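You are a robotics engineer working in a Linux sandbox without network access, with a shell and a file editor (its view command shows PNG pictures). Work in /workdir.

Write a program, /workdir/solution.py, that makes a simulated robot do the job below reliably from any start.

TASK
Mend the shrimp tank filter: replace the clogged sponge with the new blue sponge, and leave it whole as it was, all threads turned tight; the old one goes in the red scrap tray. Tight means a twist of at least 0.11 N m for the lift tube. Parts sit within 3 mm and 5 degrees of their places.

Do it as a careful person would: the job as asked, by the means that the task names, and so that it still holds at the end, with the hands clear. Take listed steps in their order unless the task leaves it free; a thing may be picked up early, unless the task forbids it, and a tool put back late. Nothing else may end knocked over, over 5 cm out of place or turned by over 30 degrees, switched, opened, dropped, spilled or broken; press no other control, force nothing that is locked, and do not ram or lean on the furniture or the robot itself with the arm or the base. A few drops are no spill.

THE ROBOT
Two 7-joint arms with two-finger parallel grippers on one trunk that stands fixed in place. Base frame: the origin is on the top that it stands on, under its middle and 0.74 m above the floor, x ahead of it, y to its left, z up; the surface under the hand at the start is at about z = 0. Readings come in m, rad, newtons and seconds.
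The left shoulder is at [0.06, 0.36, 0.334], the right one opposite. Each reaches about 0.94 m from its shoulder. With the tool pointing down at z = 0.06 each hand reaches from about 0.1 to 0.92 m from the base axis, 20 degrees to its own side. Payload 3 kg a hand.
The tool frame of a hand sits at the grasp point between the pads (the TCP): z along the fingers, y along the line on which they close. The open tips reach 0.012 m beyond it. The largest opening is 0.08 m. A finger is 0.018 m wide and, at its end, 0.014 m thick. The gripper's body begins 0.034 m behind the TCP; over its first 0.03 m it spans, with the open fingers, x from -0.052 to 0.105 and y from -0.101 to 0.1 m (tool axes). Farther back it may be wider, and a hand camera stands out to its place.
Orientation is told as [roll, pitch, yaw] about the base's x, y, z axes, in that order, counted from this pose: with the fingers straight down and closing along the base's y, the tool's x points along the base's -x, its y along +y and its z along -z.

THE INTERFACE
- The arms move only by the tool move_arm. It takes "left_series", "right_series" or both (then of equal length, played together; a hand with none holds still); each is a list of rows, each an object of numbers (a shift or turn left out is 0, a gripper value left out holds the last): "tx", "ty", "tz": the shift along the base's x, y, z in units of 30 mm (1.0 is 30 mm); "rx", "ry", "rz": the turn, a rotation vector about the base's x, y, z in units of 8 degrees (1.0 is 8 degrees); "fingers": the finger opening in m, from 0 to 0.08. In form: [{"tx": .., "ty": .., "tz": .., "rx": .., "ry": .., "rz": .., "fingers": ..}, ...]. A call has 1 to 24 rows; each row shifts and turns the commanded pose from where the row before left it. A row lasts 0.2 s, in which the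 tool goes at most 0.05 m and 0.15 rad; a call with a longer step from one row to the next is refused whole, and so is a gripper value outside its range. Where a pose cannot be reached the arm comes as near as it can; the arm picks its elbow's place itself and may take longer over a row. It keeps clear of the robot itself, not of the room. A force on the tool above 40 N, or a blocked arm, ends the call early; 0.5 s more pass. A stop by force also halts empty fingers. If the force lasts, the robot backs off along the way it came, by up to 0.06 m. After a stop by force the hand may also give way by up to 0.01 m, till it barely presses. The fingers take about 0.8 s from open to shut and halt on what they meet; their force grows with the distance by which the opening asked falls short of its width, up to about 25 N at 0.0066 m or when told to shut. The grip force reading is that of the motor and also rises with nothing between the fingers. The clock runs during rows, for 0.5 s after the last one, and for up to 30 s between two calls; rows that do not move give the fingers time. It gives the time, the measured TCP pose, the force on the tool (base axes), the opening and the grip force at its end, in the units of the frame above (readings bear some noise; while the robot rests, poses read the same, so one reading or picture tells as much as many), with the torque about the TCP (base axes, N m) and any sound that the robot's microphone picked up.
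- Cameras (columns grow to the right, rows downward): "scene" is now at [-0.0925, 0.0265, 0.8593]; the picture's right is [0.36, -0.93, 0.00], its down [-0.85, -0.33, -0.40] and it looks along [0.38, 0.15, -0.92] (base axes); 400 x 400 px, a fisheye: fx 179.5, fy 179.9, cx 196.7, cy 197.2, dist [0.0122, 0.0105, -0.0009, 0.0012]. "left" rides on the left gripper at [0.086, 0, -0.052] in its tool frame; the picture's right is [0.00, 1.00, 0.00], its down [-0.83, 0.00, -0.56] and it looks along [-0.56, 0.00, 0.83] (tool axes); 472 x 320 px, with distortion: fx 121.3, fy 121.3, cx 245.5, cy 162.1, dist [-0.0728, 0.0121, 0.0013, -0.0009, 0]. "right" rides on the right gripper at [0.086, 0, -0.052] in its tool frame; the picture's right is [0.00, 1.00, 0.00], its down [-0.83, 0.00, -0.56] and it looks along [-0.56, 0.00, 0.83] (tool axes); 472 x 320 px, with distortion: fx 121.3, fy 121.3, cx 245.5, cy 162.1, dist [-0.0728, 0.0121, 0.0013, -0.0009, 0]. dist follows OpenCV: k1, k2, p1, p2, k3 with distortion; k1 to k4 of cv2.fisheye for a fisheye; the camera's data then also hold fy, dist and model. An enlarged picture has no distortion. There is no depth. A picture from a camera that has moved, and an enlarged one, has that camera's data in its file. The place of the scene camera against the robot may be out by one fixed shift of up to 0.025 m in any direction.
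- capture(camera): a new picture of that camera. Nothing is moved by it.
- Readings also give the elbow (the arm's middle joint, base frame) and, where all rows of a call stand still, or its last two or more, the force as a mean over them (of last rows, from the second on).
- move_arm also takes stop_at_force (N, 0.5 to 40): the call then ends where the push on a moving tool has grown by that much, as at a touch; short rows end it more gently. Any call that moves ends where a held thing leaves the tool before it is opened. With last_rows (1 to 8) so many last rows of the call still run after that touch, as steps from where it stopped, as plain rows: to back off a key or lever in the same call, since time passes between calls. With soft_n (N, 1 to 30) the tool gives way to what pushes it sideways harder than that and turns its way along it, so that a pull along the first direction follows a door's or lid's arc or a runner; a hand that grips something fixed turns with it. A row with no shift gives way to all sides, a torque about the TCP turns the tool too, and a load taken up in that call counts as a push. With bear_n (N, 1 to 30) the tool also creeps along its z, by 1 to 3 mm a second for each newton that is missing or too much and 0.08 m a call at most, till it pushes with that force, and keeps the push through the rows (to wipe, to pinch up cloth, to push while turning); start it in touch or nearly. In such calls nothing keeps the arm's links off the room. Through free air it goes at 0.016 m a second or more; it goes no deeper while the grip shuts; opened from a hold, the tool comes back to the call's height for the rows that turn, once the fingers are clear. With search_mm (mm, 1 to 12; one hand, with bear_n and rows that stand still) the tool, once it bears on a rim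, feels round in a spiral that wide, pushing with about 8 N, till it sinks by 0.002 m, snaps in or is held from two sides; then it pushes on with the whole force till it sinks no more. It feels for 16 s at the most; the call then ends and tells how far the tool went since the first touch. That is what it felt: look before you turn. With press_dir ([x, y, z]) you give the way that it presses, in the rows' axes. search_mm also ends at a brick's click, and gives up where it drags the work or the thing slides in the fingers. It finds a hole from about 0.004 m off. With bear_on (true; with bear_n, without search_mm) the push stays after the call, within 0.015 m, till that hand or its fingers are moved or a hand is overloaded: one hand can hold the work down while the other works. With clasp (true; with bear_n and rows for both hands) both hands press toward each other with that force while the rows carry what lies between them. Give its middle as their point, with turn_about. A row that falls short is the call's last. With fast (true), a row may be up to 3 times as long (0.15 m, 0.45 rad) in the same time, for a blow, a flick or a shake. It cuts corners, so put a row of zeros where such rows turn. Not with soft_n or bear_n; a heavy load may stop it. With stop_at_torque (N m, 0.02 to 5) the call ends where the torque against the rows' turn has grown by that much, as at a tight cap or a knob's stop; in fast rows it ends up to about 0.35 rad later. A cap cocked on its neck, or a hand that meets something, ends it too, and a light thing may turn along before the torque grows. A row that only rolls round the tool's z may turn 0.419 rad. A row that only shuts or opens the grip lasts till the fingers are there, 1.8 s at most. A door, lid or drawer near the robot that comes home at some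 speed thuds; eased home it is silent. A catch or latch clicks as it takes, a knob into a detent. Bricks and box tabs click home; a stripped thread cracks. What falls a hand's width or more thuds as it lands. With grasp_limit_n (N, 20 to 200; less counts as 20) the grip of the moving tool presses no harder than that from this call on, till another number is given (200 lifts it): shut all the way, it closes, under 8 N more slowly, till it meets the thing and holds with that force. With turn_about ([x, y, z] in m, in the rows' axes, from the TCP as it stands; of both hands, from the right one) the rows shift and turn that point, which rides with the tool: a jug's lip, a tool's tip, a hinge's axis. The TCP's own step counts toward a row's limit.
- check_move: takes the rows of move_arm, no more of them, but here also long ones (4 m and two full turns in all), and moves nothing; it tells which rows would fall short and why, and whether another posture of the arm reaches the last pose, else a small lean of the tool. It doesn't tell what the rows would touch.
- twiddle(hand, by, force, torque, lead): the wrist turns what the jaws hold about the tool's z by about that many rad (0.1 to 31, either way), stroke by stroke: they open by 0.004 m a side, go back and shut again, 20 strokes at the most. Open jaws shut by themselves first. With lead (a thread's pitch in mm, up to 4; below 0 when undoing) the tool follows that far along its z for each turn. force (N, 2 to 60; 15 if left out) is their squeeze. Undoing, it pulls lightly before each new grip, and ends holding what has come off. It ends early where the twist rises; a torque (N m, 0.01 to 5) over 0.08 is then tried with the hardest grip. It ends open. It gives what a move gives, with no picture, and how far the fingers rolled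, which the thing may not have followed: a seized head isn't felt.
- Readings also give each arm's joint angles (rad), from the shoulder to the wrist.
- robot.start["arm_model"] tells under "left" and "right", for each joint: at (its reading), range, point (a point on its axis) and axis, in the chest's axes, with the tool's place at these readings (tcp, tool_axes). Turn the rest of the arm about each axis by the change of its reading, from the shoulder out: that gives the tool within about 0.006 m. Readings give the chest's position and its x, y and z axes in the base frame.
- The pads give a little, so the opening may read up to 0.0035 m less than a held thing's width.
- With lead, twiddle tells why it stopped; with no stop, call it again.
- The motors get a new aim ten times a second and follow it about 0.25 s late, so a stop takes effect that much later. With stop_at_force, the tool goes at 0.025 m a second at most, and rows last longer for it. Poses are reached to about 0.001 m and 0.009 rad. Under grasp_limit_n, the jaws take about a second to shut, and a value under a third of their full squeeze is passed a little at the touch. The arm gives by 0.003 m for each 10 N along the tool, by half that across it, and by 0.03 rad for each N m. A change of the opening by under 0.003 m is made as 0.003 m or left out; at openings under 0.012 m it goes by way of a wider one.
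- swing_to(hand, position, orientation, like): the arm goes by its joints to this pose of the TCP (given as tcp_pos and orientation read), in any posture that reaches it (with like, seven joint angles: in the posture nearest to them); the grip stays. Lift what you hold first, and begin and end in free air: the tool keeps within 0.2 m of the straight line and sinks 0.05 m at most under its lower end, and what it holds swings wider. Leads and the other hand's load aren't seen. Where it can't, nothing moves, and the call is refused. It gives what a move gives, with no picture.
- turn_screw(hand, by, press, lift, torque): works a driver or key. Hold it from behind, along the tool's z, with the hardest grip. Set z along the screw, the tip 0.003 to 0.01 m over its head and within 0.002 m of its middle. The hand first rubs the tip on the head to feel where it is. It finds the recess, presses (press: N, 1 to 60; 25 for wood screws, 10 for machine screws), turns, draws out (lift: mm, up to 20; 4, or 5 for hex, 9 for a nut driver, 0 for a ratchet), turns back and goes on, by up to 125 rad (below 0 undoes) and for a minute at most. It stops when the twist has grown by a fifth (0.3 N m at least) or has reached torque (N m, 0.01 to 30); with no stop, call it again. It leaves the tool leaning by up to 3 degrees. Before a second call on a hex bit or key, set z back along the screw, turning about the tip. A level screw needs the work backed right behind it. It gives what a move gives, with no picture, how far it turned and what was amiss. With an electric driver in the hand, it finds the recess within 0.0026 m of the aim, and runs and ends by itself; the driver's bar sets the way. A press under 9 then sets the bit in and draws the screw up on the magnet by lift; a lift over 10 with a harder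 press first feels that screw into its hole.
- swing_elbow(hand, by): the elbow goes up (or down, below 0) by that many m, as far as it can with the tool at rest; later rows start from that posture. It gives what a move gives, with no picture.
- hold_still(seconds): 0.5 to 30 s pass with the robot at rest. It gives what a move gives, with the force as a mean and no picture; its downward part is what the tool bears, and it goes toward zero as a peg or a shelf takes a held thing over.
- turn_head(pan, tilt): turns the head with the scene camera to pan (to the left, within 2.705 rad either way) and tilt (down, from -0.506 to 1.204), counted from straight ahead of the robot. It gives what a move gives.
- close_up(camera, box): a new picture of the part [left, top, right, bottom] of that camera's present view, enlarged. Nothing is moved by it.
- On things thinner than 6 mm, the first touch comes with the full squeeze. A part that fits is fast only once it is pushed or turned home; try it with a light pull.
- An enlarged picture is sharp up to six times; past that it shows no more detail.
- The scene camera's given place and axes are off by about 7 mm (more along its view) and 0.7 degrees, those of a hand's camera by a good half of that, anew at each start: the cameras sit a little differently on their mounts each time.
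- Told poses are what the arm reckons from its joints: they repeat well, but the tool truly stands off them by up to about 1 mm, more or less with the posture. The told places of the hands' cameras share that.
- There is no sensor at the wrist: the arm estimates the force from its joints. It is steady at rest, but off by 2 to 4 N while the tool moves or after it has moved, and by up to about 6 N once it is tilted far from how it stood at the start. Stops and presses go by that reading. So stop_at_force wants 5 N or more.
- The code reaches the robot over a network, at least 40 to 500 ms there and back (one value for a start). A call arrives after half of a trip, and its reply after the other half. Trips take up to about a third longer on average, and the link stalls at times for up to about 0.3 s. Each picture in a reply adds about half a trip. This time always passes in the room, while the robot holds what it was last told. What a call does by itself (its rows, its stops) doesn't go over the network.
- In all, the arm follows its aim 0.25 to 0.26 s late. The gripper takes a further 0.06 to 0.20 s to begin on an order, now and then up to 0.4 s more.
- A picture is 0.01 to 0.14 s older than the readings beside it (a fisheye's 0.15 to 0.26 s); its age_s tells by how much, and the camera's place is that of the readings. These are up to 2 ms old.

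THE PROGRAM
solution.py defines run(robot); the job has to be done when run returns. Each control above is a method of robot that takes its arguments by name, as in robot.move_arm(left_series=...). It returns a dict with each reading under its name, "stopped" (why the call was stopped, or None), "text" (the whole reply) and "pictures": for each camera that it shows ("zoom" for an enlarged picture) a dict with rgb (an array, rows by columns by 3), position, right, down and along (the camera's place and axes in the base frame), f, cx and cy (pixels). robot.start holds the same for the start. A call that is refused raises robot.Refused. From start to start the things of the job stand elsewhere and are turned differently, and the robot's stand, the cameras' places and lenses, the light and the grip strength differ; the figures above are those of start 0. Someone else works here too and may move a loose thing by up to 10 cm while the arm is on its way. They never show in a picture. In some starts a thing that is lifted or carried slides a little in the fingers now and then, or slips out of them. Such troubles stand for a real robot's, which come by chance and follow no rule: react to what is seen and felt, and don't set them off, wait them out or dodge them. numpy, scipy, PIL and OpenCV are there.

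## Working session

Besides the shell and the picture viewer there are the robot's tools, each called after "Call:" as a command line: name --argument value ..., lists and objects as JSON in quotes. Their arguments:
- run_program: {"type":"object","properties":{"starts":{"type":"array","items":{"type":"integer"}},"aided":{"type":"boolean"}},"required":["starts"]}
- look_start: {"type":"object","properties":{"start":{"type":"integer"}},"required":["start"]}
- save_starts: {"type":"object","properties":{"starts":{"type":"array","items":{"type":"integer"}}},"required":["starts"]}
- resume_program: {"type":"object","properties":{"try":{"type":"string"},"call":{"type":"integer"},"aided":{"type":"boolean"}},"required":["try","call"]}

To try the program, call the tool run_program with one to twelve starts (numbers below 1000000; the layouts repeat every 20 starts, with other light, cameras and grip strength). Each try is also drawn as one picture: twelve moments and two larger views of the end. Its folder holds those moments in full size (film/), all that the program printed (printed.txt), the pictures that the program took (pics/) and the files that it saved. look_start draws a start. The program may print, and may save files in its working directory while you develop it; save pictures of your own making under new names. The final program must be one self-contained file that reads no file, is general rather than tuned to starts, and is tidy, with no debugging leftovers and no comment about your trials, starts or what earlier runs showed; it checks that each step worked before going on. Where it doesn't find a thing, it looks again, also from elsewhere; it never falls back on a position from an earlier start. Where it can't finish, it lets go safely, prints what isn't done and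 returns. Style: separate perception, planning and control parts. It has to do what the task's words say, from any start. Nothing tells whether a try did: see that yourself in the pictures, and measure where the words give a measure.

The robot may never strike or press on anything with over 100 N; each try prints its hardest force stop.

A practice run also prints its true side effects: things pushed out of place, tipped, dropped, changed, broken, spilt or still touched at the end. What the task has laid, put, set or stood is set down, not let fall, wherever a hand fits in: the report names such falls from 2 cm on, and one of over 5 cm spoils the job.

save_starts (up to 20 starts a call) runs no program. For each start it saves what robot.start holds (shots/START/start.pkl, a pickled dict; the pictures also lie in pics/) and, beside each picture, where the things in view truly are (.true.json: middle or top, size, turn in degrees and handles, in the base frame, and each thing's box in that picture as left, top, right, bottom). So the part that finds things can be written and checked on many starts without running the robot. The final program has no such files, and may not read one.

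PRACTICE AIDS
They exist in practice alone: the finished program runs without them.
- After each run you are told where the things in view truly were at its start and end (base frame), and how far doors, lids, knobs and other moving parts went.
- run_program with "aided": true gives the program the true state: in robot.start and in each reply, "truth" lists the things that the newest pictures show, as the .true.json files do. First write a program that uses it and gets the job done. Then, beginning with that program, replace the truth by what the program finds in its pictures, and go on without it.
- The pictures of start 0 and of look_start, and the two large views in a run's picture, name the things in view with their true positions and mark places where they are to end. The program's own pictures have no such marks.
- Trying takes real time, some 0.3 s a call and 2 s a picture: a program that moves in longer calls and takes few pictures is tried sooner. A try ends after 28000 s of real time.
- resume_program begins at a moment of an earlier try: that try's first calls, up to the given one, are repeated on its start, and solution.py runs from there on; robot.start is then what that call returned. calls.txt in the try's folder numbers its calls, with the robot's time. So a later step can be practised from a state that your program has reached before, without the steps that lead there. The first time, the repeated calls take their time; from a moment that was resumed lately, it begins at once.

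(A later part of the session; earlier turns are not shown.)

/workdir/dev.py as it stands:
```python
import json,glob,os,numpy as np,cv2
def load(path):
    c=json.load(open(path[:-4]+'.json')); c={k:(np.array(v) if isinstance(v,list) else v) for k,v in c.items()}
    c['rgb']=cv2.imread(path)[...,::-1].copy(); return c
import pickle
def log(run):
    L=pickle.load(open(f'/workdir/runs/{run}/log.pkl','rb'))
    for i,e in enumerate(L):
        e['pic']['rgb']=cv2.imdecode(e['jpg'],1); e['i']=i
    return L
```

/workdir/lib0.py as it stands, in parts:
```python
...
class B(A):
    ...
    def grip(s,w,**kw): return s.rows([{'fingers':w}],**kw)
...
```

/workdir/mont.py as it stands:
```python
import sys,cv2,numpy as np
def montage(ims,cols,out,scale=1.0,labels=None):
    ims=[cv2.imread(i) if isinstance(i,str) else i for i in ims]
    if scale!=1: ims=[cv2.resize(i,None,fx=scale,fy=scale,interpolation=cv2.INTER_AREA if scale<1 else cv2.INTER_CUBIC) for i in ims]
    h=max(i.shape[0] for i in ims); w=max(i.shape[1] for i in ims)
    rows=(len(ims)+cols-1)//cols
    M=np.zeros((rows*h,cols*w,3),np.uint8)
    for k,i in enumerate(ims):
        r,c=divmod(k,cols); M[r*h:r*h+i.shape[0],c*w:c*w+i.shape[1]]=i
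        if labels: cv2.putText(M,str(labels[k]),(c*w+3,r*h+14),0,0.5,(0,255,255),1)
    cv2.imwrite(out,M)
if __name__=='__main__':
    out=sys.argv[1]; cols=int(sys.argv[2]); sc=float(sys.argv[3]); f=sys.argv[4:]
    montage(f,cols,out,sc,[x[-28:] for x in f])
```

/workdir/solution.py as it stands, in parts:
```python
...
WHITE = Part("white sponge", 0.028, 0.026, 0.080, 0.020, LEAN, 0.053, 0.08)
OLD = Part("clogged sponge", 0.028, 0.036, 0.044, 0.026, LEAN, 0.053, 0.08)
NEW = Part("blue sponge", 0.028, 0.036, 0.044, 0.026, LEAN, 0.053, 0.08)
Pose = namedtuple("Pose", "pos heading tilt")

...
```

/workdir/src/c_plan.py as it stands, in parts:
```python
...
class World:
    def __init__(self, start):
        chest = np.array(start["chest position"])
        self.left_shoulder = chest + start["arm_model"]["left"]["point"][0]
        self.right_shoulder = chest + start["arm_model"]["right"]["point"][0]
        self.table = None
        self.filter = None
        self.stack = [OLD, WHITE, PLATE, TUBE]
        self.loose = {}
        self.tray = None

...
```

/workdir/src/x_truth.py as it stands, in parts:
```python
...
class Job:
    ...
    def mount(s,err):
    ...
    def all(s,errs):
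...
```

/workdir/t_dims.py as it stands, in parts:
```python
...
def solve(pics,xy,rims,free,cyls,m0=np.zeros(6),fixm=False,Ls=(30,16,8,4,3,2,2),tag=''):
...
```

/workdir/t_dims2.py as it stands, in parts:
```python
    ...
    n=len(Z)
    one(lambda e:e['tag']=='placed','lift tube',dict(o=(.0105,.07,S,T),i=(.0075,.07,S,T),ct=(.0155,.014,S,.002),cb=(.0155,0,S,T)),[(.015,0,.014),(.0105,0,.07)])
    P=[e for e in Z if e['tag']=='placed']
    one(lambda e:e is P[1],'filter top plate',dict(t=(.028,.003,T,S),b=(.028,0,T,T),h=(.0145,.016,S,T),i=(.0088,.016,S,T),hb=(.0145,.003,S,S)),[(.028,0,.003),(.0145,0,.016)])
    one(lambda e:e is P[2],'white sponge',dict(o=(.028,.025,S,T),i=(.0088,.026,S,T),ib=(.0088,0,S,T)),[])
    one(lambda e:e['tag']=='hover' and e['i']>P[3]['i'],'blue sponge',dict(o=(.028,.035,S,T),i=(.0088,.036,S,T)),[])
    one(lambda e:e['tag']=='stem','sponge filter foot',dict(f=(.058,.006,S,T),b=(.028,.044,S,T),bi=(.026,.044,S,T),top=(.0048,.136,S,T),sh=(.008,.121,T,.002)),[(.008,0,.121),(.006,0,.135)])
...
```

View /workdir/v/a.png

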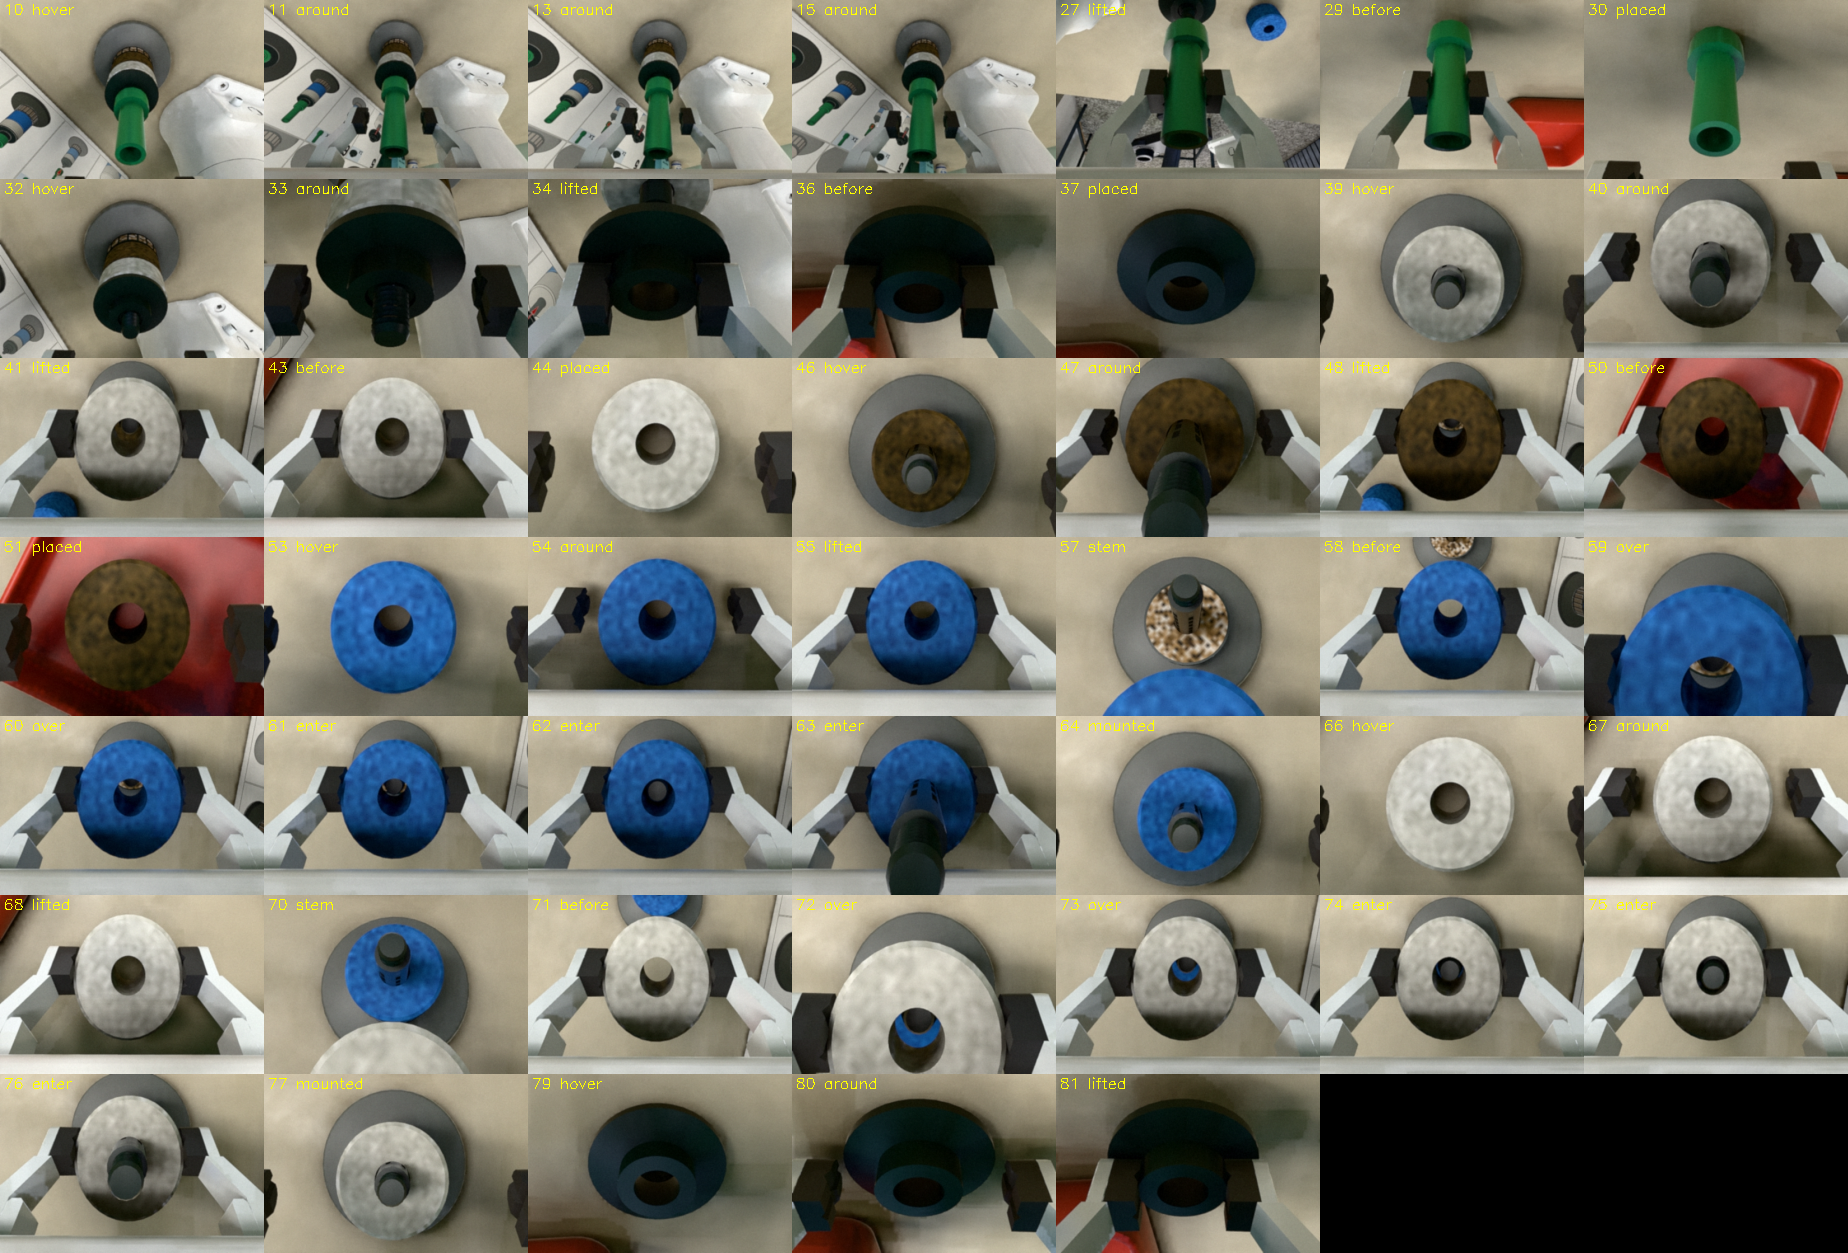

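```bash
cd /workdir
cat > src/a_head.py <<'E'
"""Mends the shrimp tank filter with the right arm.

The lift tube is unscrewed, the top plate and the white sponge are laid aside, the clogged sponge goes
into the scrap tray, and the filter is built up again round the blue sponge and screwed tight.
Everything is found with the right hand's camera. Lengths are in m, angles in rad, in the base frame.
"""
import math
from collections import namedtuple

import cv2
import numpy as np
from scipy import ndimage
from scipy.spatial.transform import Rotation

# ======================================================================================
# The things and the hand
# ======================================================================================

UP = np.array([0.0, 0.0, 1.0])
deg = math.radians

# A turned shape about its z axis. Solids are (bore, radius, bottom, top), rims (radius, height).
Shape = namedtuple("Shape", "solids rims")
# How a part is taken: the TCP's height over its underside and distance short of its axis, the hand's
# tilt, and the opening to come with, to hold with on the stem and to carry with.
Grip = namedtuple("Grip", "height short tilt wide on_stem carry")
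# A part of the filter; seat is the height of its underside when it is in its place.
Part = namedtuple("Part", "name colour radius height seat shape grip")
# A shape in the room: the middle of its underside, and its axes as columns.
Body = namedtuple("Body", "shape pos axes")
# The hand: the TCP, the azimuth of the tool's x, and the fingers' tilt from straight down toward it.
Pose = namedtuple("Pose", "pos heading tilt")

BORE = 0.0088
STEM_TOP = 0.136
SHOULDER = 0.119
THREAD_PITCH = 0.003
THREAD_LENGTH = 0.008
TRAY_HALF = np.array([0.07, 0.06])
TRAY_RIM, TRAY_FLOOR = 0.03, 0.004


def sponge(name, colour, height, seat, grip_height):
    low, high = 0.001, height - 0.001
    shape = Shape(((BORE, 0.028, low, high),), ((0.028, low), (0.028, high), (BORE, 0.0), (BORE, height)))
    return Part(name, colour, 0.028, height, seat, shape, Grip(grip_height, 0.003, deg(45), 0.08, 0.052, 0.046))


OLD = sponge("clogged sponge", "brown", 0.036, 0.044, 0.026)
NEW = sponge("blue sponge", "blue", 0.036, 0.044, 0.025)
WHITE = sponge("white sponge", "white", 0.026, 0.080, 0.020)
PLATE = Part("top plate", "black", 0.028, 0.016, 0.106,
             Shape(((BORE, 0.028, 0.0, 0.004), (BORE, 0.015, 0.004, 0.016)),
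                   ((0.028, 0.0), (0.028, 0.004), (0.015, 0.016), (BORE, 0.016))),
             Grip(0.0185, 0.0, 0.0, 0.06, 0.0, 0.0))
TUBE = Part("lift tube", "green", 0.016, 0.070, 0.122,
            Shape(((0.0, 0.0157, 0.0, 0.014), (0.0, 0.0105, 0.014, 0.070)),
                  ((0.0157, 0.0), (0.0157, 0.014), (0.0105, 0.070), (0.0075, 0.070))),
            Grip(0.048, 0.0, 0.0, 0.05, 0.0, 0.0))
FOOT = Shape(((0.0, 0.058, 0.004, 0.006), (0.0, 0.028, 0.020, 0.044), (0.0, 0.008, 0.044, SHOULDER),
              (0.0, 0.0057, SHOULDER, 0.135)),
             ((0.058, 0.006), (0.028, 0.044), (0.008, SHOULDER), (0.0048, STEM_TOP)))


class Setback(Exception):
    """A step went wrong in a way that a new look and a new attempt may mend."""


def wrap(angle):
    return (angle + math.pi) % (2 * math.pi) - math.pi


def level(azimuth):
    return np.array([math.cos(azimuth), math.sin(azimuth), 0.0])


def turned(rotvec):
    return Rotation.from_rotvec(rotvec).as_matrix()


def span(a, b):
    """The distance between points as seen from above."""
    return np.linalg.norm((np.asarray(a) - b)[..., :2], axis=-1)


def tool_axes(heading, tilt):
    x = math.cos(tilt) * level(heading) + math.sin(tilt) * UP
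    z = math.sin(tilt) * level(heading) - math.cos(tilt) * UP
    return np.column_stack([x, np.cross(z, x), z])


def standing(shape, pos):
    return Body(shape, np.asarray(pos, float), np.eye(3))


def hull_points(body):
    """Points all round the outside of a body."""
    a = np.linspace(0, 2 * math.pi, 16, endpoint=False)
    rings = [np.c_[r * np.cos(a), r * np.sin(a), np.full(len(a), z)]
             for _, r, bottom, top in body.shape.solids for z in (bottom, (bottom + top) / 2, top)]
    return body.pos + np.vstack(rings) @ body.axes.T


def hand_boxes(opening):
    """Boxes round the fingers, palm, camera and wrist, as x, y and z ranges in the tool frame."""
    half = opening / 2
    boxes = []
    for side in (-1, 1):
        boxes.append(((-0.009, 0.009), sorted((side * half, side * (half + 0.014))), (-0.010, 0.012)))
        boxes.append(((-0.011, 0.011), sorted((side * half, side * (half + 0.028))), (-0.034, -0.010)))
    boxes += [((-0.020, 0.020), (-0.103, 0.103), (-0.060, -0.034)),
              ((-0.030, 0.030), (-0.103, 0.103), (-0.100, -0.060)),
              ((-0.052, -0.028), (-0.017, 0.017), (-0.085, -0.047)),
              ((0.020, 0.073), (-0.015, 0.015), (-0.085, -0.060)),
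              ((0.073, 0.108), (-0.022, 0.022), (-0.085, -0.049)),
              ((-0.046, 0.046), (-0.090, 0.090), (-0.140, -0.100)),
              ((-0.060, 0.060), (-0.060, 0.060), (-0.270, -0.140))]
    return np.array(boxes)

E
cat > src/b1_fit.py <<'E'

# ======================================================================================
# Perception
# ======================================================================================

# The result of laying a model on a picture: where it is and how well its edges match, from 0 to 1.
Match = namedtuple("Match", "body score")


def sample(image, pixels):
    """The image's values at pixels given as an array of (column, row) pairs."""
    pixels = pixels.astype(np.float32)
    grid = pixels.reshape(len(pixels), -1, 2)
    values = cv2.remap(image, grid[..., 0], grid[..., 1], cv2.INTER_LINEAR, borderMode=cv2.BORDER_REPLICATE)
    return values.reshape(pixels.shape[:-1] + image.shape[2:])


class View:
    """One picture of the hand's camera, and how the hand stood for it."""

    def __init__(self, picture, tool_pos, tool_frame, opening, mount):
        self.picture = picture
        self.tool_pos, self.tool_frame, self.opening = tool_pos, tool_frame, opening
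        self.image = cv2.GaussianBlur(np.asarray(picture["rgb"], np.float32), (0, 0), 0.9)
        self.size = np.array(self.image.shape[1::-1])
        self.grains = {}
        self.seat_camera(mount)

    def seat_camera(self, mount):
        """Corrects the told place of the camera by the mount's shift and turn, in the camera's axes."""
        told = np.column_stack([self.picture[k] for k in ("right", "down", "along")])
        self.pos = self.picture["position"] + told @ mount[:3]
        self.axes = told @ turned(mount[3:])

    def project(self, points):
        p = self.picture
        local = (points - self.pos) @ self.axes
        x, y = (np.clip(local[..., k] / np.maximum(local[..., 2], 1e-4), -3.0, 3.0) for k in (0, 1))
        if p.get("dist") is not None:
            k1, k2, p1, p2, k3 = p["dist"]
            rr = x * x + y * y
            gain = 1 + rr * (k1 + rr * (k2 + rr * k3))
            x, y = x * gain + 2 * p1 * x * y + p2 * (rr + 2 * x * x), y * gain + 2 * p2 * x * y + p1 * (rr + 2 * y * y)
        return np.stack([p["cx"] + p["f"] * x, p["cy"] + p.get("fy", p["f"]) * y], -1)

    def scale(self, point):
        """Pixels to the metre at a point."""
        return self.picture["f"] / max((point - self.pos) @ self.axes[:, 2], 0.02)

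    def shows(self, points, bodies=()):
        """Which points lie in the frame and are hidden neither by the hand nor by the bodies."""
        pixels = self.project(points)
        seen = ((pixels > 2) & (pixels < self.size - 3)).all(1)
        start = (points - self.tool_pos) @ self.tool_frame
        ray = (self.pos - points) @ self.tool_frame + 1e-9
        for box in hand_boxes(self.opening)[:6]:
            a, b = (box[:, 0] - 0.002 - start) / ray, (box[:, 1] + 0.002 - start) / ray
            seen &= np.minimum(a, b).max(1).clip(0) >= np.maximum(a, b).min(1).clip(None, 1)
        for body in bodies:
            inverse = np.linalg.inv(body.axes).T
            start, ray = (points - body.pos) @ inverse, (self.pos - points) @ inverse + 1e-9
            nearest = -(start[:, :2] * ray[:, :2]).sum(1) / (ray[:, :2] ** 2).sum(1)
            for bore, radius, bottom, top in body.shape.solids:
                enter, leave = np.sort([(z - start[:, 2]) / ray[:, 2] for z in (bottom + 2e-4, top - 2e-4)], 0).clip(0, 1)
                off = [span(start + t[:, None] * ray, 0) for t in (enter, leave, np.clip(nearest, enter, leave))]
                seen &= ~((leave > enter) & (off[2] < radius - 2e-4) & (np.maximum(off[0], off[1]) > bore + 2e-4))
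        return seen

    def grain(self, blur):
        """At each pixel the direction of the edge there, as a doubled angle, shrunk where it is faint."""
        blur = max(1, round(blur))
        if blur not in self.grains:
            image = np.sqrt(self.image + 4) * 16
            dx, dy = (cv2.Sobel(image, -1, *order, scale=1 / 8) for order in ((1, 0), (0, 1)))
            tensor = np.dstack([(dx * dx - dy * dy).sum(2), (2 * dx * dy).sum(2), (dx * dx + dy * dy).sum(2)])
            tensor = cv2.GaussianBlur(tensor, (0, 0), blur)
            self.grains[blur] = tensor[..., :2] / (tensor[..., 2:] + 3 * np.median(tensor[..., 2]))
        return self.grains[blur]


def outline(view, body, others=()):
    """The visible rims and side lines of a body: points and their tangents, in the body's own frame."""
    points, tangents = [], []
    for radius, height in body.shape.rims:
        a = np.linspace(0, 2 * math.pi, int(24 + 1400 * radius), endpoint=False)
        points.append(np.c_[radius * np.cos(a), radius * np.sin(a), np.full(len(a), height)])
        tangents.append(np.c_[-np.sin(a), np.cos(a), np.zeros(len(a))])
    eye = np.linalg.solve(body.axes, view.pos - body.pos)
    for _, radius, bottom, top in body.shape.solids:
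        steep = span(eye, 0) / np.linalg.norm(eye - UP * top)
        heights = np.linspace(bottom, top, int((top - bottom) * steep / 0.002) + 2)[1:-1]
        if span(eye, 0) > 1.2 * radius and len(heights):
            for side in (-1, 1):
                a = math.atan2(eye[1], eye[0]) + side * math.acos(radius / span(eye, 0))
                points.append(radius * level(a) + heights[:, None] * UP)
                tangents.append(np.tile(UP, (len(heights), 1)))
    points, tangents = np.vstack(points), np.vstack(tangents)
    seen = view.shows(body.pos + points @ body.axes.T, [body, *others])
    return points[seen], tangents[seen]


def trace(view, bodies, blockers=()):
    """The bodies' outlines in a view: own-frame points for each body, room points, pixel normals."""
    own, points, tips = [], [], []
    for k, body in enumerate(bodies):
        local, tangents = outline(view, body, [*bodies[:k], *bodies[k + 1:], *blockers])
        own.append(local)
        points.append(body.pos + local @ body.axes.T)
        tips.append(points[-1] + 1e-4 * tangents @ body.axes.T)
    points = np.vstack(points)
    along = view.project(np.vstack(tips)) - view.project(points)
    return own, points, np.c_[along[:, 1], -along[:, 0]] / (np.linalg.norm(along, axis=1, keepdims=True) + 1e-12)


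def edge_scores(view, bodies, shifts, blur, blockers=()):
    """How well the picture's edges run along the bodies' outline, for each shift of the bodies."""
    _, points, normals = trace(view, bodies, blockers)
    if len(points) < 15:
        return np.zeros(len(shifts))
    grain = sample(view.grain(blur * view.scale(points.mean(0))), view.project(points + shifts[:, None]))
    doubled = np.c_[normals[:, 0] ** 2 - normals[:, 1] ** 2, 2 * normals[:, 0] * normals[:, 1]]
    return (grain * doubled).sum(2).mean(1)


def shift_grid(reach, step, *directions):
    ticks = np.arange(-reach, reach + step / 2, step)
    return np.stack(np.meshgrid(*[ticks] * len(directions)), -1).reshape(-1, len(directions)) @ np.array(directions)


def find_edges(view, pixels, normals, reach):
    """The strongest nearby edge along each normal, to a fraction of a pixel, and its weight."""
    steps = np.arange(-math.ceil(reach) - 1, math.ceil(reach) + 1.1, 0.5)
    line = pixels[:, None] + steps[:, None] * normals[:, None]
    sideways = normals[:, None, ::-1] * [1, -1]
    profile = sum(sample(view.image, line + k * sideways) for k in (-1.5, 0.0, 1.5)) / 3
    slope = np.linalg.norm(profile[:, 2:] - profile[:, :-2], axis=2)
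    before, at, after = slope[:, :-2], slope[:, 1:-1], slope[:, 2:]
    merit = np.where((at >= before) & (at > after), at, 0) * np.exp(-(steps[2:-2] / reach) ** 2)
    pick = np.arange(len(pixels)), merit.argmax(1)
    offset = steps[2:-2][pick[1]] + 0.25 * (before - after)[pick] / np.minimum((before - 2 * at + after)[pick], -1e-6)
    weight = np.where(merit[pick] > 0, at[pick] ** 2 / (at[pick] ** 2 + 9), 0)
    return pixels + np.where(weight > 0, offset, 0)[:, None] * normals, weight


def fit_edges(views, place, spread, blockers=(), reaches=(0.002, 0.001, 0.0006, 0.0004)):
    """Finds the numbers for which place(numbers, k), a list of bodies, lies on the edges of view k.

    The numbers start at zero and are expected within their spread.
    """
    spread = np.array(spread, float)
    x = np.zeros(len(spread))
    for reach in reaches:
        marks = []
        for k, view in enumerate(views):
            own, points, normals = trace(view, place(x * spread, k), blockers)
            if len(points) >= 15:
                pixels = max(1.5, reach * view.scale(points.mean(0)))
                marks.append((k, own, normals, pixels / 3, *find_edges(view, view.project(points), normals, pixels)))
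        if not marks:
            break

        def misses(y):
            found = []
            for k, own, normals, unit, edges, _ in marks:
                points = np.vstack([b.pos + local @ b.axes.T for b, local in zip(place(y * spread, k), own)])
                found.append(((views[k].project(points) - edges) * normals).sum(1) / unit)
            return np.concatenate(found)

        miss = misses(x)
        slopes = np.column_stack([(misses(x + 0.01 * e) - miss) / 0.01 for e in np.eye(len(x))])
        step = np.zeros(len(x))
        for _ in range(6):
            weight = 0.3 * np.concatenate([m[5] for m in marks]) / (1 + (miss + slopes @ step) ** 2)
            step = -np.linalg.solve((slopes.T * weight) @ slopes + np.eye(len(x)), (slopes.T * weight) @ miss + x)
        x = x + step
    return x * spread


def judged(view, bodies, blockers=()):
    return Match(bodies[0], edge_scores(view, bodies, np.zeros((1, 3)), 0.0, blockers)[0])


def moved(bodies, shift):
    return [b._replace(pos=b.pos + shift) for b in bodies]


def fit_level(view, bodies, reach, blockers=(), rise=1e-6):
    """Slides bodies over the table, by up to reach, until they lie on the picture's edges."""
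    step = max(0.001, 1 / view.scale(bodies[0].pos), reach / 12)
    shifts = shift_grid(reach, step, level(0), level(math.pi / 2))
    bodies = moved(bodies, shifts[edge_scores(view, bodies, shifts, 0.7 * step, blockers).argmax()])
    shift = fit_edges([view], lambda x, _: moved(bodies, x), [0.003, 0.003, rise], blockers)
    return judged(view, moved(bodies, shift), blockers)


def fit_held(view, part, guess, blockers=(), wide=False):
    """Finds a part between the fingers, where it may have slid or turned about the line of the grip."""
    x, y, z = view.tool_frame.T
    axis = guess.axes[:, 2] - y * (guess.axes[:, 2] @ y)
    axis /= np.linalg.norm(axis)
    squash = min(1.0, view.opening / (2 * part.radius)) if part.grip.carry else 1.0

    def posed(shift, lean, roll=0.0, wider=0.0, longer=0.0):
        turn = turned(y * lean + np.cross(y, axis) * roll)
        axes = turn @ np.column_stack([np.cross(y, axis) * (1 + longer), y * (squash + wider), axis])
        return Body(part.shape, view.tool_pos + shift + turn @ (guess.pos - view.tool_pos), axes)

    shifts = shift_grid(0.016 if wide else 0.004, 0.001, x, z)
    leans = np.arange(-deg(40), deg(41), deg(5)) if wide else [0.0]
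    scores = np.array([edge_scores(view, [posed(0, lean)], shifts, 0.0007, blockers) for lean in leans])
    soft = 0.02 if part.grip.carry else 1e-6
    matches = []
    for k in np.argsort(-scores.max(1))[:3]:
        shift, lean = shifts[scores[k].argmax()], leans[k]
        place = lambda v, _: [posed(shift + view.tool_frame @ v[:3], lean + v[3], *v[4:])]
        numbers = fit_edges([view], place, [0.003, 0.002, 0.003, 0.05, 0.01, soft, soft], blockers)
        matches.append(judged(view, place(numbers, 0), blockers))
    return max(matches, key=lambda m: m.score)


def filter_bodies(pos, stack):
    return [standing(FOOT, pos)] + [standing(p.shape, pos + UP * p.seat) for p in stack]


def fit_mount(views, bodies):
    """Finds how the camera truly sits on the hand from several views of bodies that stand still.

    Each view may be off by a little on its own, as the arm's told poses are.
    """
    starts = [fit_level(view, bodies, 0.012).body.pos - bodies[0].pos for view in views]
    fade = [1.0]

    def place(x, k):
        views[k].seat_camera(x[:6])
        return moved(bodies, np.r_[x[6:8], 0] + x[8 + 3 * k:11 + 3 * k])

    spread = [0.003] * 3 + [0.006] * 3 + [0.01] * 2 + [0.0003] * (3 * len(views))
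    x = fit_edges(views, place, spread, reaches=(0.006, 0.004, 0.003, 0.002, 0.001, 0.0006, 0.0004, 0.0004))
    return x[:6], [judged(view, place(x, k)) for k, view in enumerate(views)]

E
cat > devv.py <<'E'
from dev import *
from mont import montage
import sys
exec(''.join(open('/workdir/src/'+f).read() for f in ('a_head.py','b1_fit.py')))
np.set_printoptions(precision=2,suppress=True,linewidth=200)
NAME={'lift tube':TUBE,'filter top plate':PLATE,'top plate':PLATE,'white sponge':WHITE,'clogged sponge':OLD,'blue sponge':NEW}
TN={TUBE:'lift tube',PLATE:'filter top plate',WHITE:'white sponge',OLD:'clogged sponge',NEW:'blue sponge'}
def view(e,m=np.zeros(6)): return View(e['pic'],e['pos'],e['axes'],e['opening'],m)
def foot(e): return np.array([*e['truth']['sponge filter foot']['centre'][:2],0])
def base(e,p): return np.array(e['truth'][TN[p]]['centre'])-UP*p.height/2
def stack(e): return [NAME[n] for n in e['stack']]
def draw(v,bodies,blockers=(),k=2):
    im=cv2.resize(np.ascontiguousarray(v.picture['rgb'][...,::-1]),None,fx=k,fy=k,interpolation=2)
    im=(255*(im/255.)**0.75).astype('u1')
    for u in v.project(trace(v,bodies,blockers)[1]): cv2.circle(im,tuple(((u+.5)*k-.5).round().astype(int)),1,(255,0,255),-1)
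    return im
E
cat > t_fit.py <<'E'
from devv import *
import time
ims=[]
for run in ('012_start2','012_start16'):
    L=log(run); Z=[e for e in L if 'dist' not in e['pic']]
    cal=[e for e in Z if e['tag']=='calib']+[e for e in L if e['tag'] in('survey',)]
    V=[view(e) for e in cal]; t=time.time()
    m,ms=fit_mount(V,filter_bodies(foot(cal[0]),stack(cal[0]))); print(run,'mount',m[:3]*1000,np.degrees(m[3:]),time.time()-t)
    for q in ms: print('   ',(q.body.pos-foot(cal[0]))*1000,round(q.score,2))
    ims+=[draw(v,filter_bodies(q.body.pos,stack(cal[0]))) for v,q in list(zip(V,ms))[:2]]
montage(ims,2,'v/a.png')
E
python3 t_fit.py
```

```text
012_start2 mount [1.73 1.83 4.48] [-0.52  0.29  0.06] 0.9765002727508545
    [-0.33  0.83  0.04] 0.87
    [-0.6   0.81  0.13] 0.86
    [-0.62  0.54 -0.11] 0.86
    [-0.43  0.56  0.2 ] 0.85
    [-0.52  0.3  -0.09] 0.66
    [-0.49  0.49 -0.07] 0.7
012_start16 mount [ 1.76 -2.16 -5.78] [-0.09  0.18 -0.33] 0.9738283157348633
    [-0.69  0.18  0.15] 0.84
    [-0.25  0.28 -0.05] 0.86
    [-0.48  0.29  0.18] 0.81
    [-0.63  0.39 -0.35] 0.81
    [-0.71  0.27  0.04] 0.66
    [-0.27  0.25 -0.  ] 0.66
```

View /workdir/v/a.png

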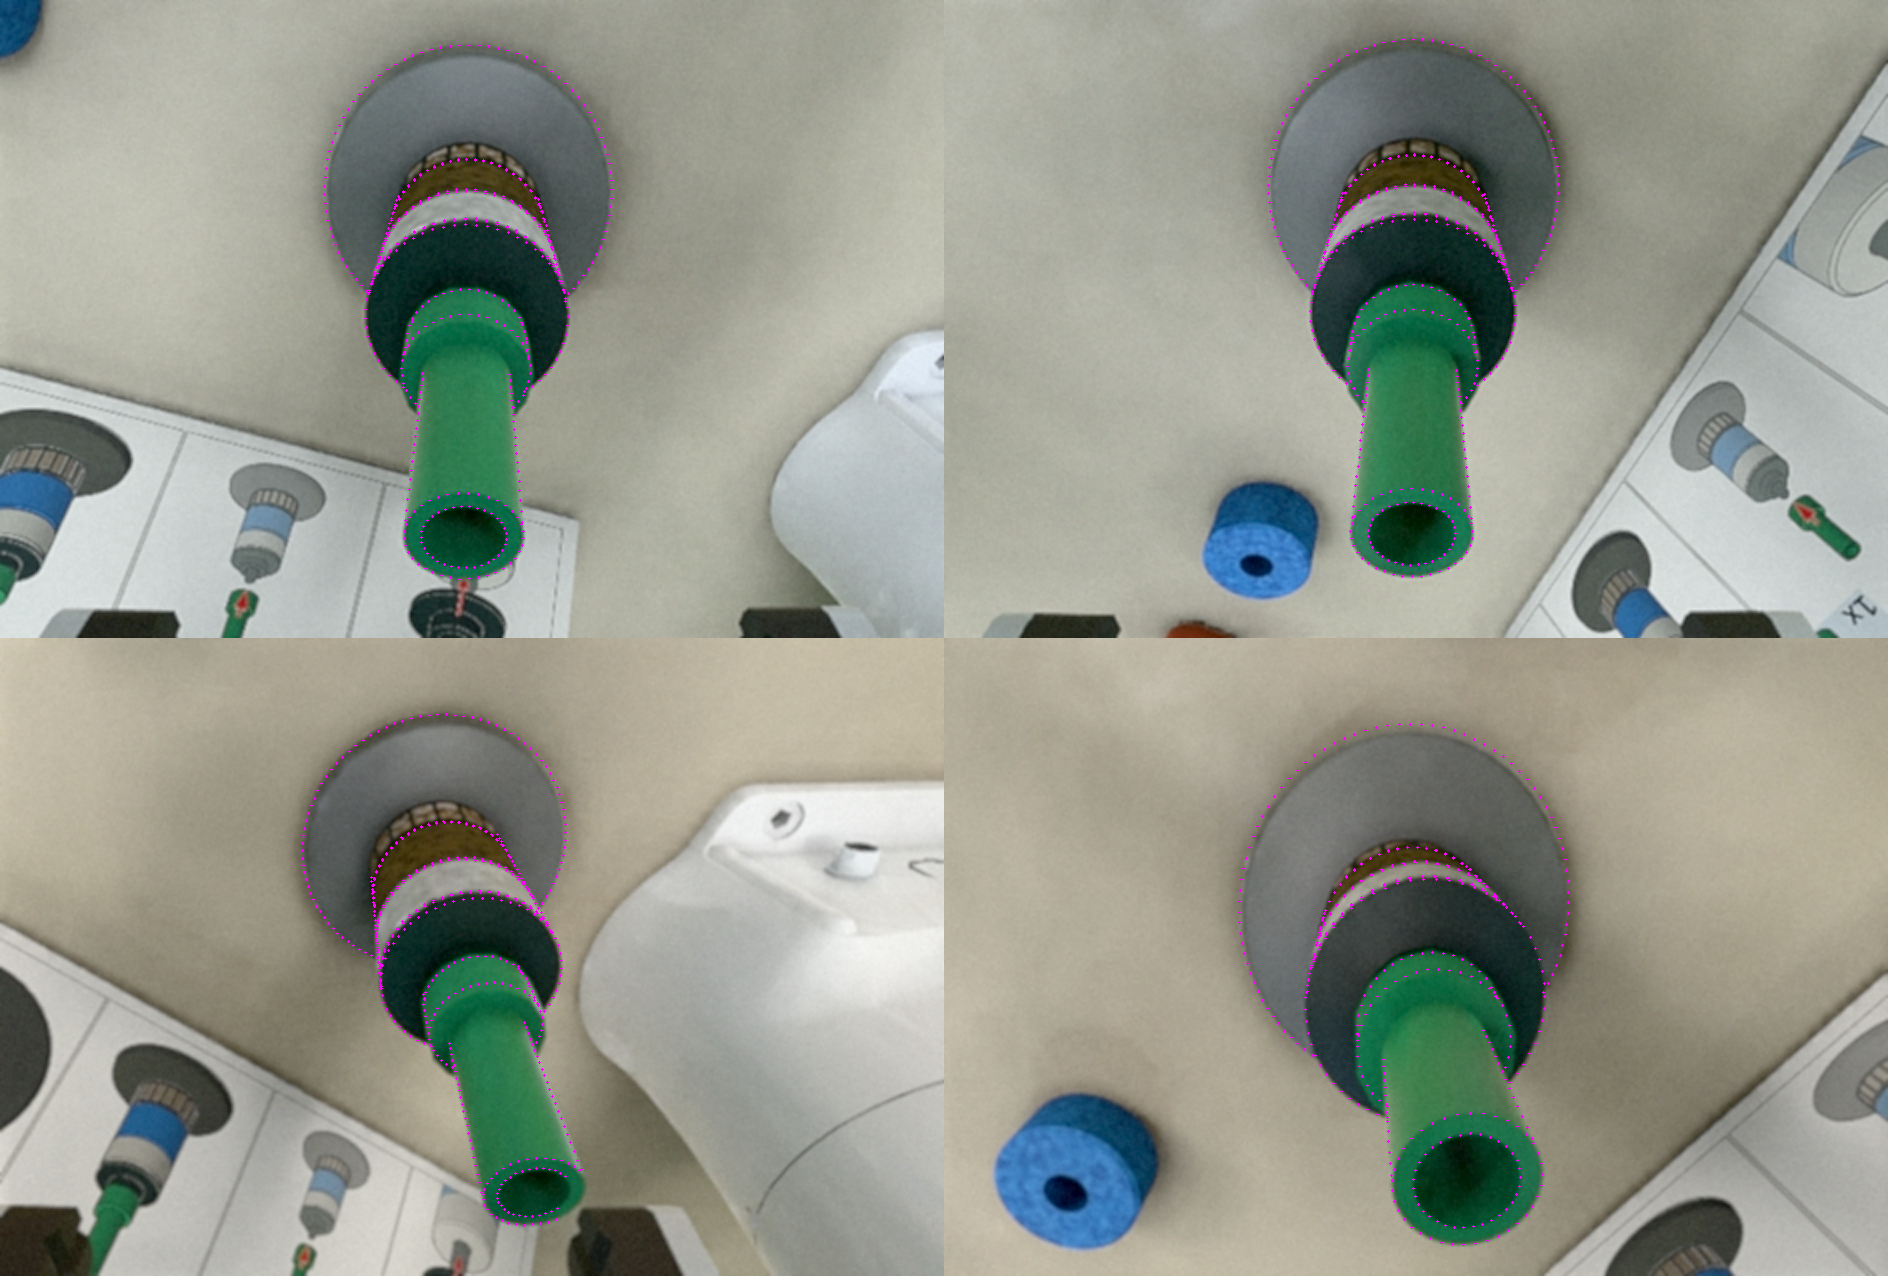

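```bash
cd /workdir
cat > t_rims.py <<'E'
from devv import *
# mean signed miss of each rim, split into a radius and a height correction
acc={}
def rims(v,bodies,tags,blockers=()):
    own,P,N=trace(v,bodies,blockers); U=v.project(P); E,w=find_edges(v,U,N,max(2.5,0.002*v.scale(P.mean(0)))); miss=((E-U)*N).sum(1)
    i=0
    for b,loc,t in zip(bodies,own,tags):
        for q in loc:
            r=round(math.hypot(*q[:2]),4); key=(t,r,round(q[2],4))
            if (r,round(q[2],4)) in [(round(a,4),round(c,4)) for a,c in b.shape.rims]:
                dr=(v.project(P[i]+b.axes@np.r_[q[:2]/r,0]*1e-3)-U[i])@N[i]; dz=(v.project(P[i]+b.axes[:,2]*1e-3)-U[i])@N[i]
                acc.setdefault(key,[]).append((dr,dz,miss[i],w[i]))
            i+=1
for run in sys.argv[1:]:
    L=log(run); Z=[e for e in L if 'dist' not in e['pic']]
    cal=[e for e in Z if e['tag']=='calib']+[e for e in L if e['tag'] in('survey',)]
    m,ms=fit_mount([view(e) for e in cal],filter_bodies(foot(cal[0]),stack(cal[0])))
    for e in Z:
        v=view(e,m)
        if e['tag'] in('calib','stem','mounted') or (e['tag']=='hover' and span(e['pos'],foot(e))<.01):
            bl=[]
            if e['held']: p=NAME[e['held']]; bl=[standing(p.shape,base(e,p))]
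            q=fit_level(v,filter_bodies(foot(e),stack(e)),0.004,bl); print(e['i'],e['tag'],(q.body.pos-foot(e))*1000,round(q.score,2))
            rims(v,filter_bodies(q.body.pos,stack(e)),['foot']+e['stack'],bl)
        elif e['tag'] in('hover','placed'):
            p=min(TN,key=lambda p:span(base(e,p),e['pos'])); b=base(e,p); b[2]=0.004 if p is OLD else 0
            q=fit_level(v,[standing(p.shape,b)],0.004); print(e['i'],e['tag'],p.name,(q.body.pos-b)*1000,round(q.score,2))
            rims(v,[q.body],['loose '+p.name])
for k,a in sorted(acc.items()):
    a=np.array(a); x=np.zeros(2)
    for _ in range(20):
        w=a[:,3]/(1+((a[:,2]-a[:,:2]@x)/.6)**2); x=np.linalg.solve((a[:,:2].T*w)@a[:,:2]+np.eye(2)*2,(a[:,:2].T*w)@a[:,2])
    print(k,len(a),'dr,dz mm',x,'mad px %.2f -> %.2f'%(np.median(abs(a[:,2])),np.median(abs(a[:,2]-a[:,:2]@x))),'w %.2f'%a[:,3].mean())
E
python3 t_rims.py 012_start2 012_start16
```

```text
3 calib [-0.31  0.88 -0.  ] 0.87
5 calib [-0.54  0.78  0.  ] 0.86
7 calib [-0.56  0.52 -0.  ] 0.86
9 calib [-0.49  0.47  0.  ] 0.85
10 hover [-0.37  0.93  0.  ] 0.86
24 placed lift tube [0.12 0.97 0.  ] 0.81
26 hover [-0.57  0.72  0.  ] 0.8
31 placed top plate [0.11 0.89 0.  ] 0.86
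33 hover [0.46 0.55 0.  ] 0.85
38 placed white sponge [0.29 0.03 0.  ] 0.87
40 hover [ 0.34 -0.12 -0.  ] 0.87
46 placed clogged sponge [0.48 0.5  0.  ] 0.85
48 hover blue sponge [0.91 0.8  0.  ] 0.96
53 stem [-0.34  0.33 -0.  ] 0.86
60 mounted [0.92 0.7  0.  ] 0.83
62 hover white sponge [0.4  0.15 0.  ] 0.87
66 stem [ 0.77  0.59 -0.  ] 0.87
73 mounted [0.81 0.5  0.  ] 0.83
75 hover top plate [-4. -4.  0.] 0.0/workdir/t_rims.py:5: RuntimeWarning: Mean of empty slice.
  own,P,N=trace(v,bodies,blockers); U=v.project(P); E,w=find_edges(v,U,N,max(2.5,0.002*v.scale(P.mean(0)))); miss=((E-U)*N).sum(1)
numpy/_core/_methods.py:136: RuntimeWarning: invalid value encountered in divide
  ret = um.true_divide(
Traceback (most recent call last):
  File "/workdir/t_rims.py", line 28, in <module>
    rims(v,[q.body],['loose '+p.name])
    ~~~~^^^^^^^^^^^^^^^^^^^^^^^^^^^^^^
  File "/workdir/t_rims.py", line 5, in rims
    own,P,N=trace(v,bodies,blockers); U=v.project(P); E,w=find_edges(v,U,N,max(2.5,0.002*v.scale(P.mean(0)))); miss=((E-U)*N).sum(1)
                                                          ~~~~~~~~~~^^^^^^^^^^^^^^^^^^^^^^^^^^^^^^^^^^^^^^^^^
  File "<string>", line 254, in find_edges
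  File "<string>", line 254, in <genexpr>
  File "<string>", line 132, in sample
ValueError: cannot reshape array of size 0 into shape (0,newaxis,2)
```

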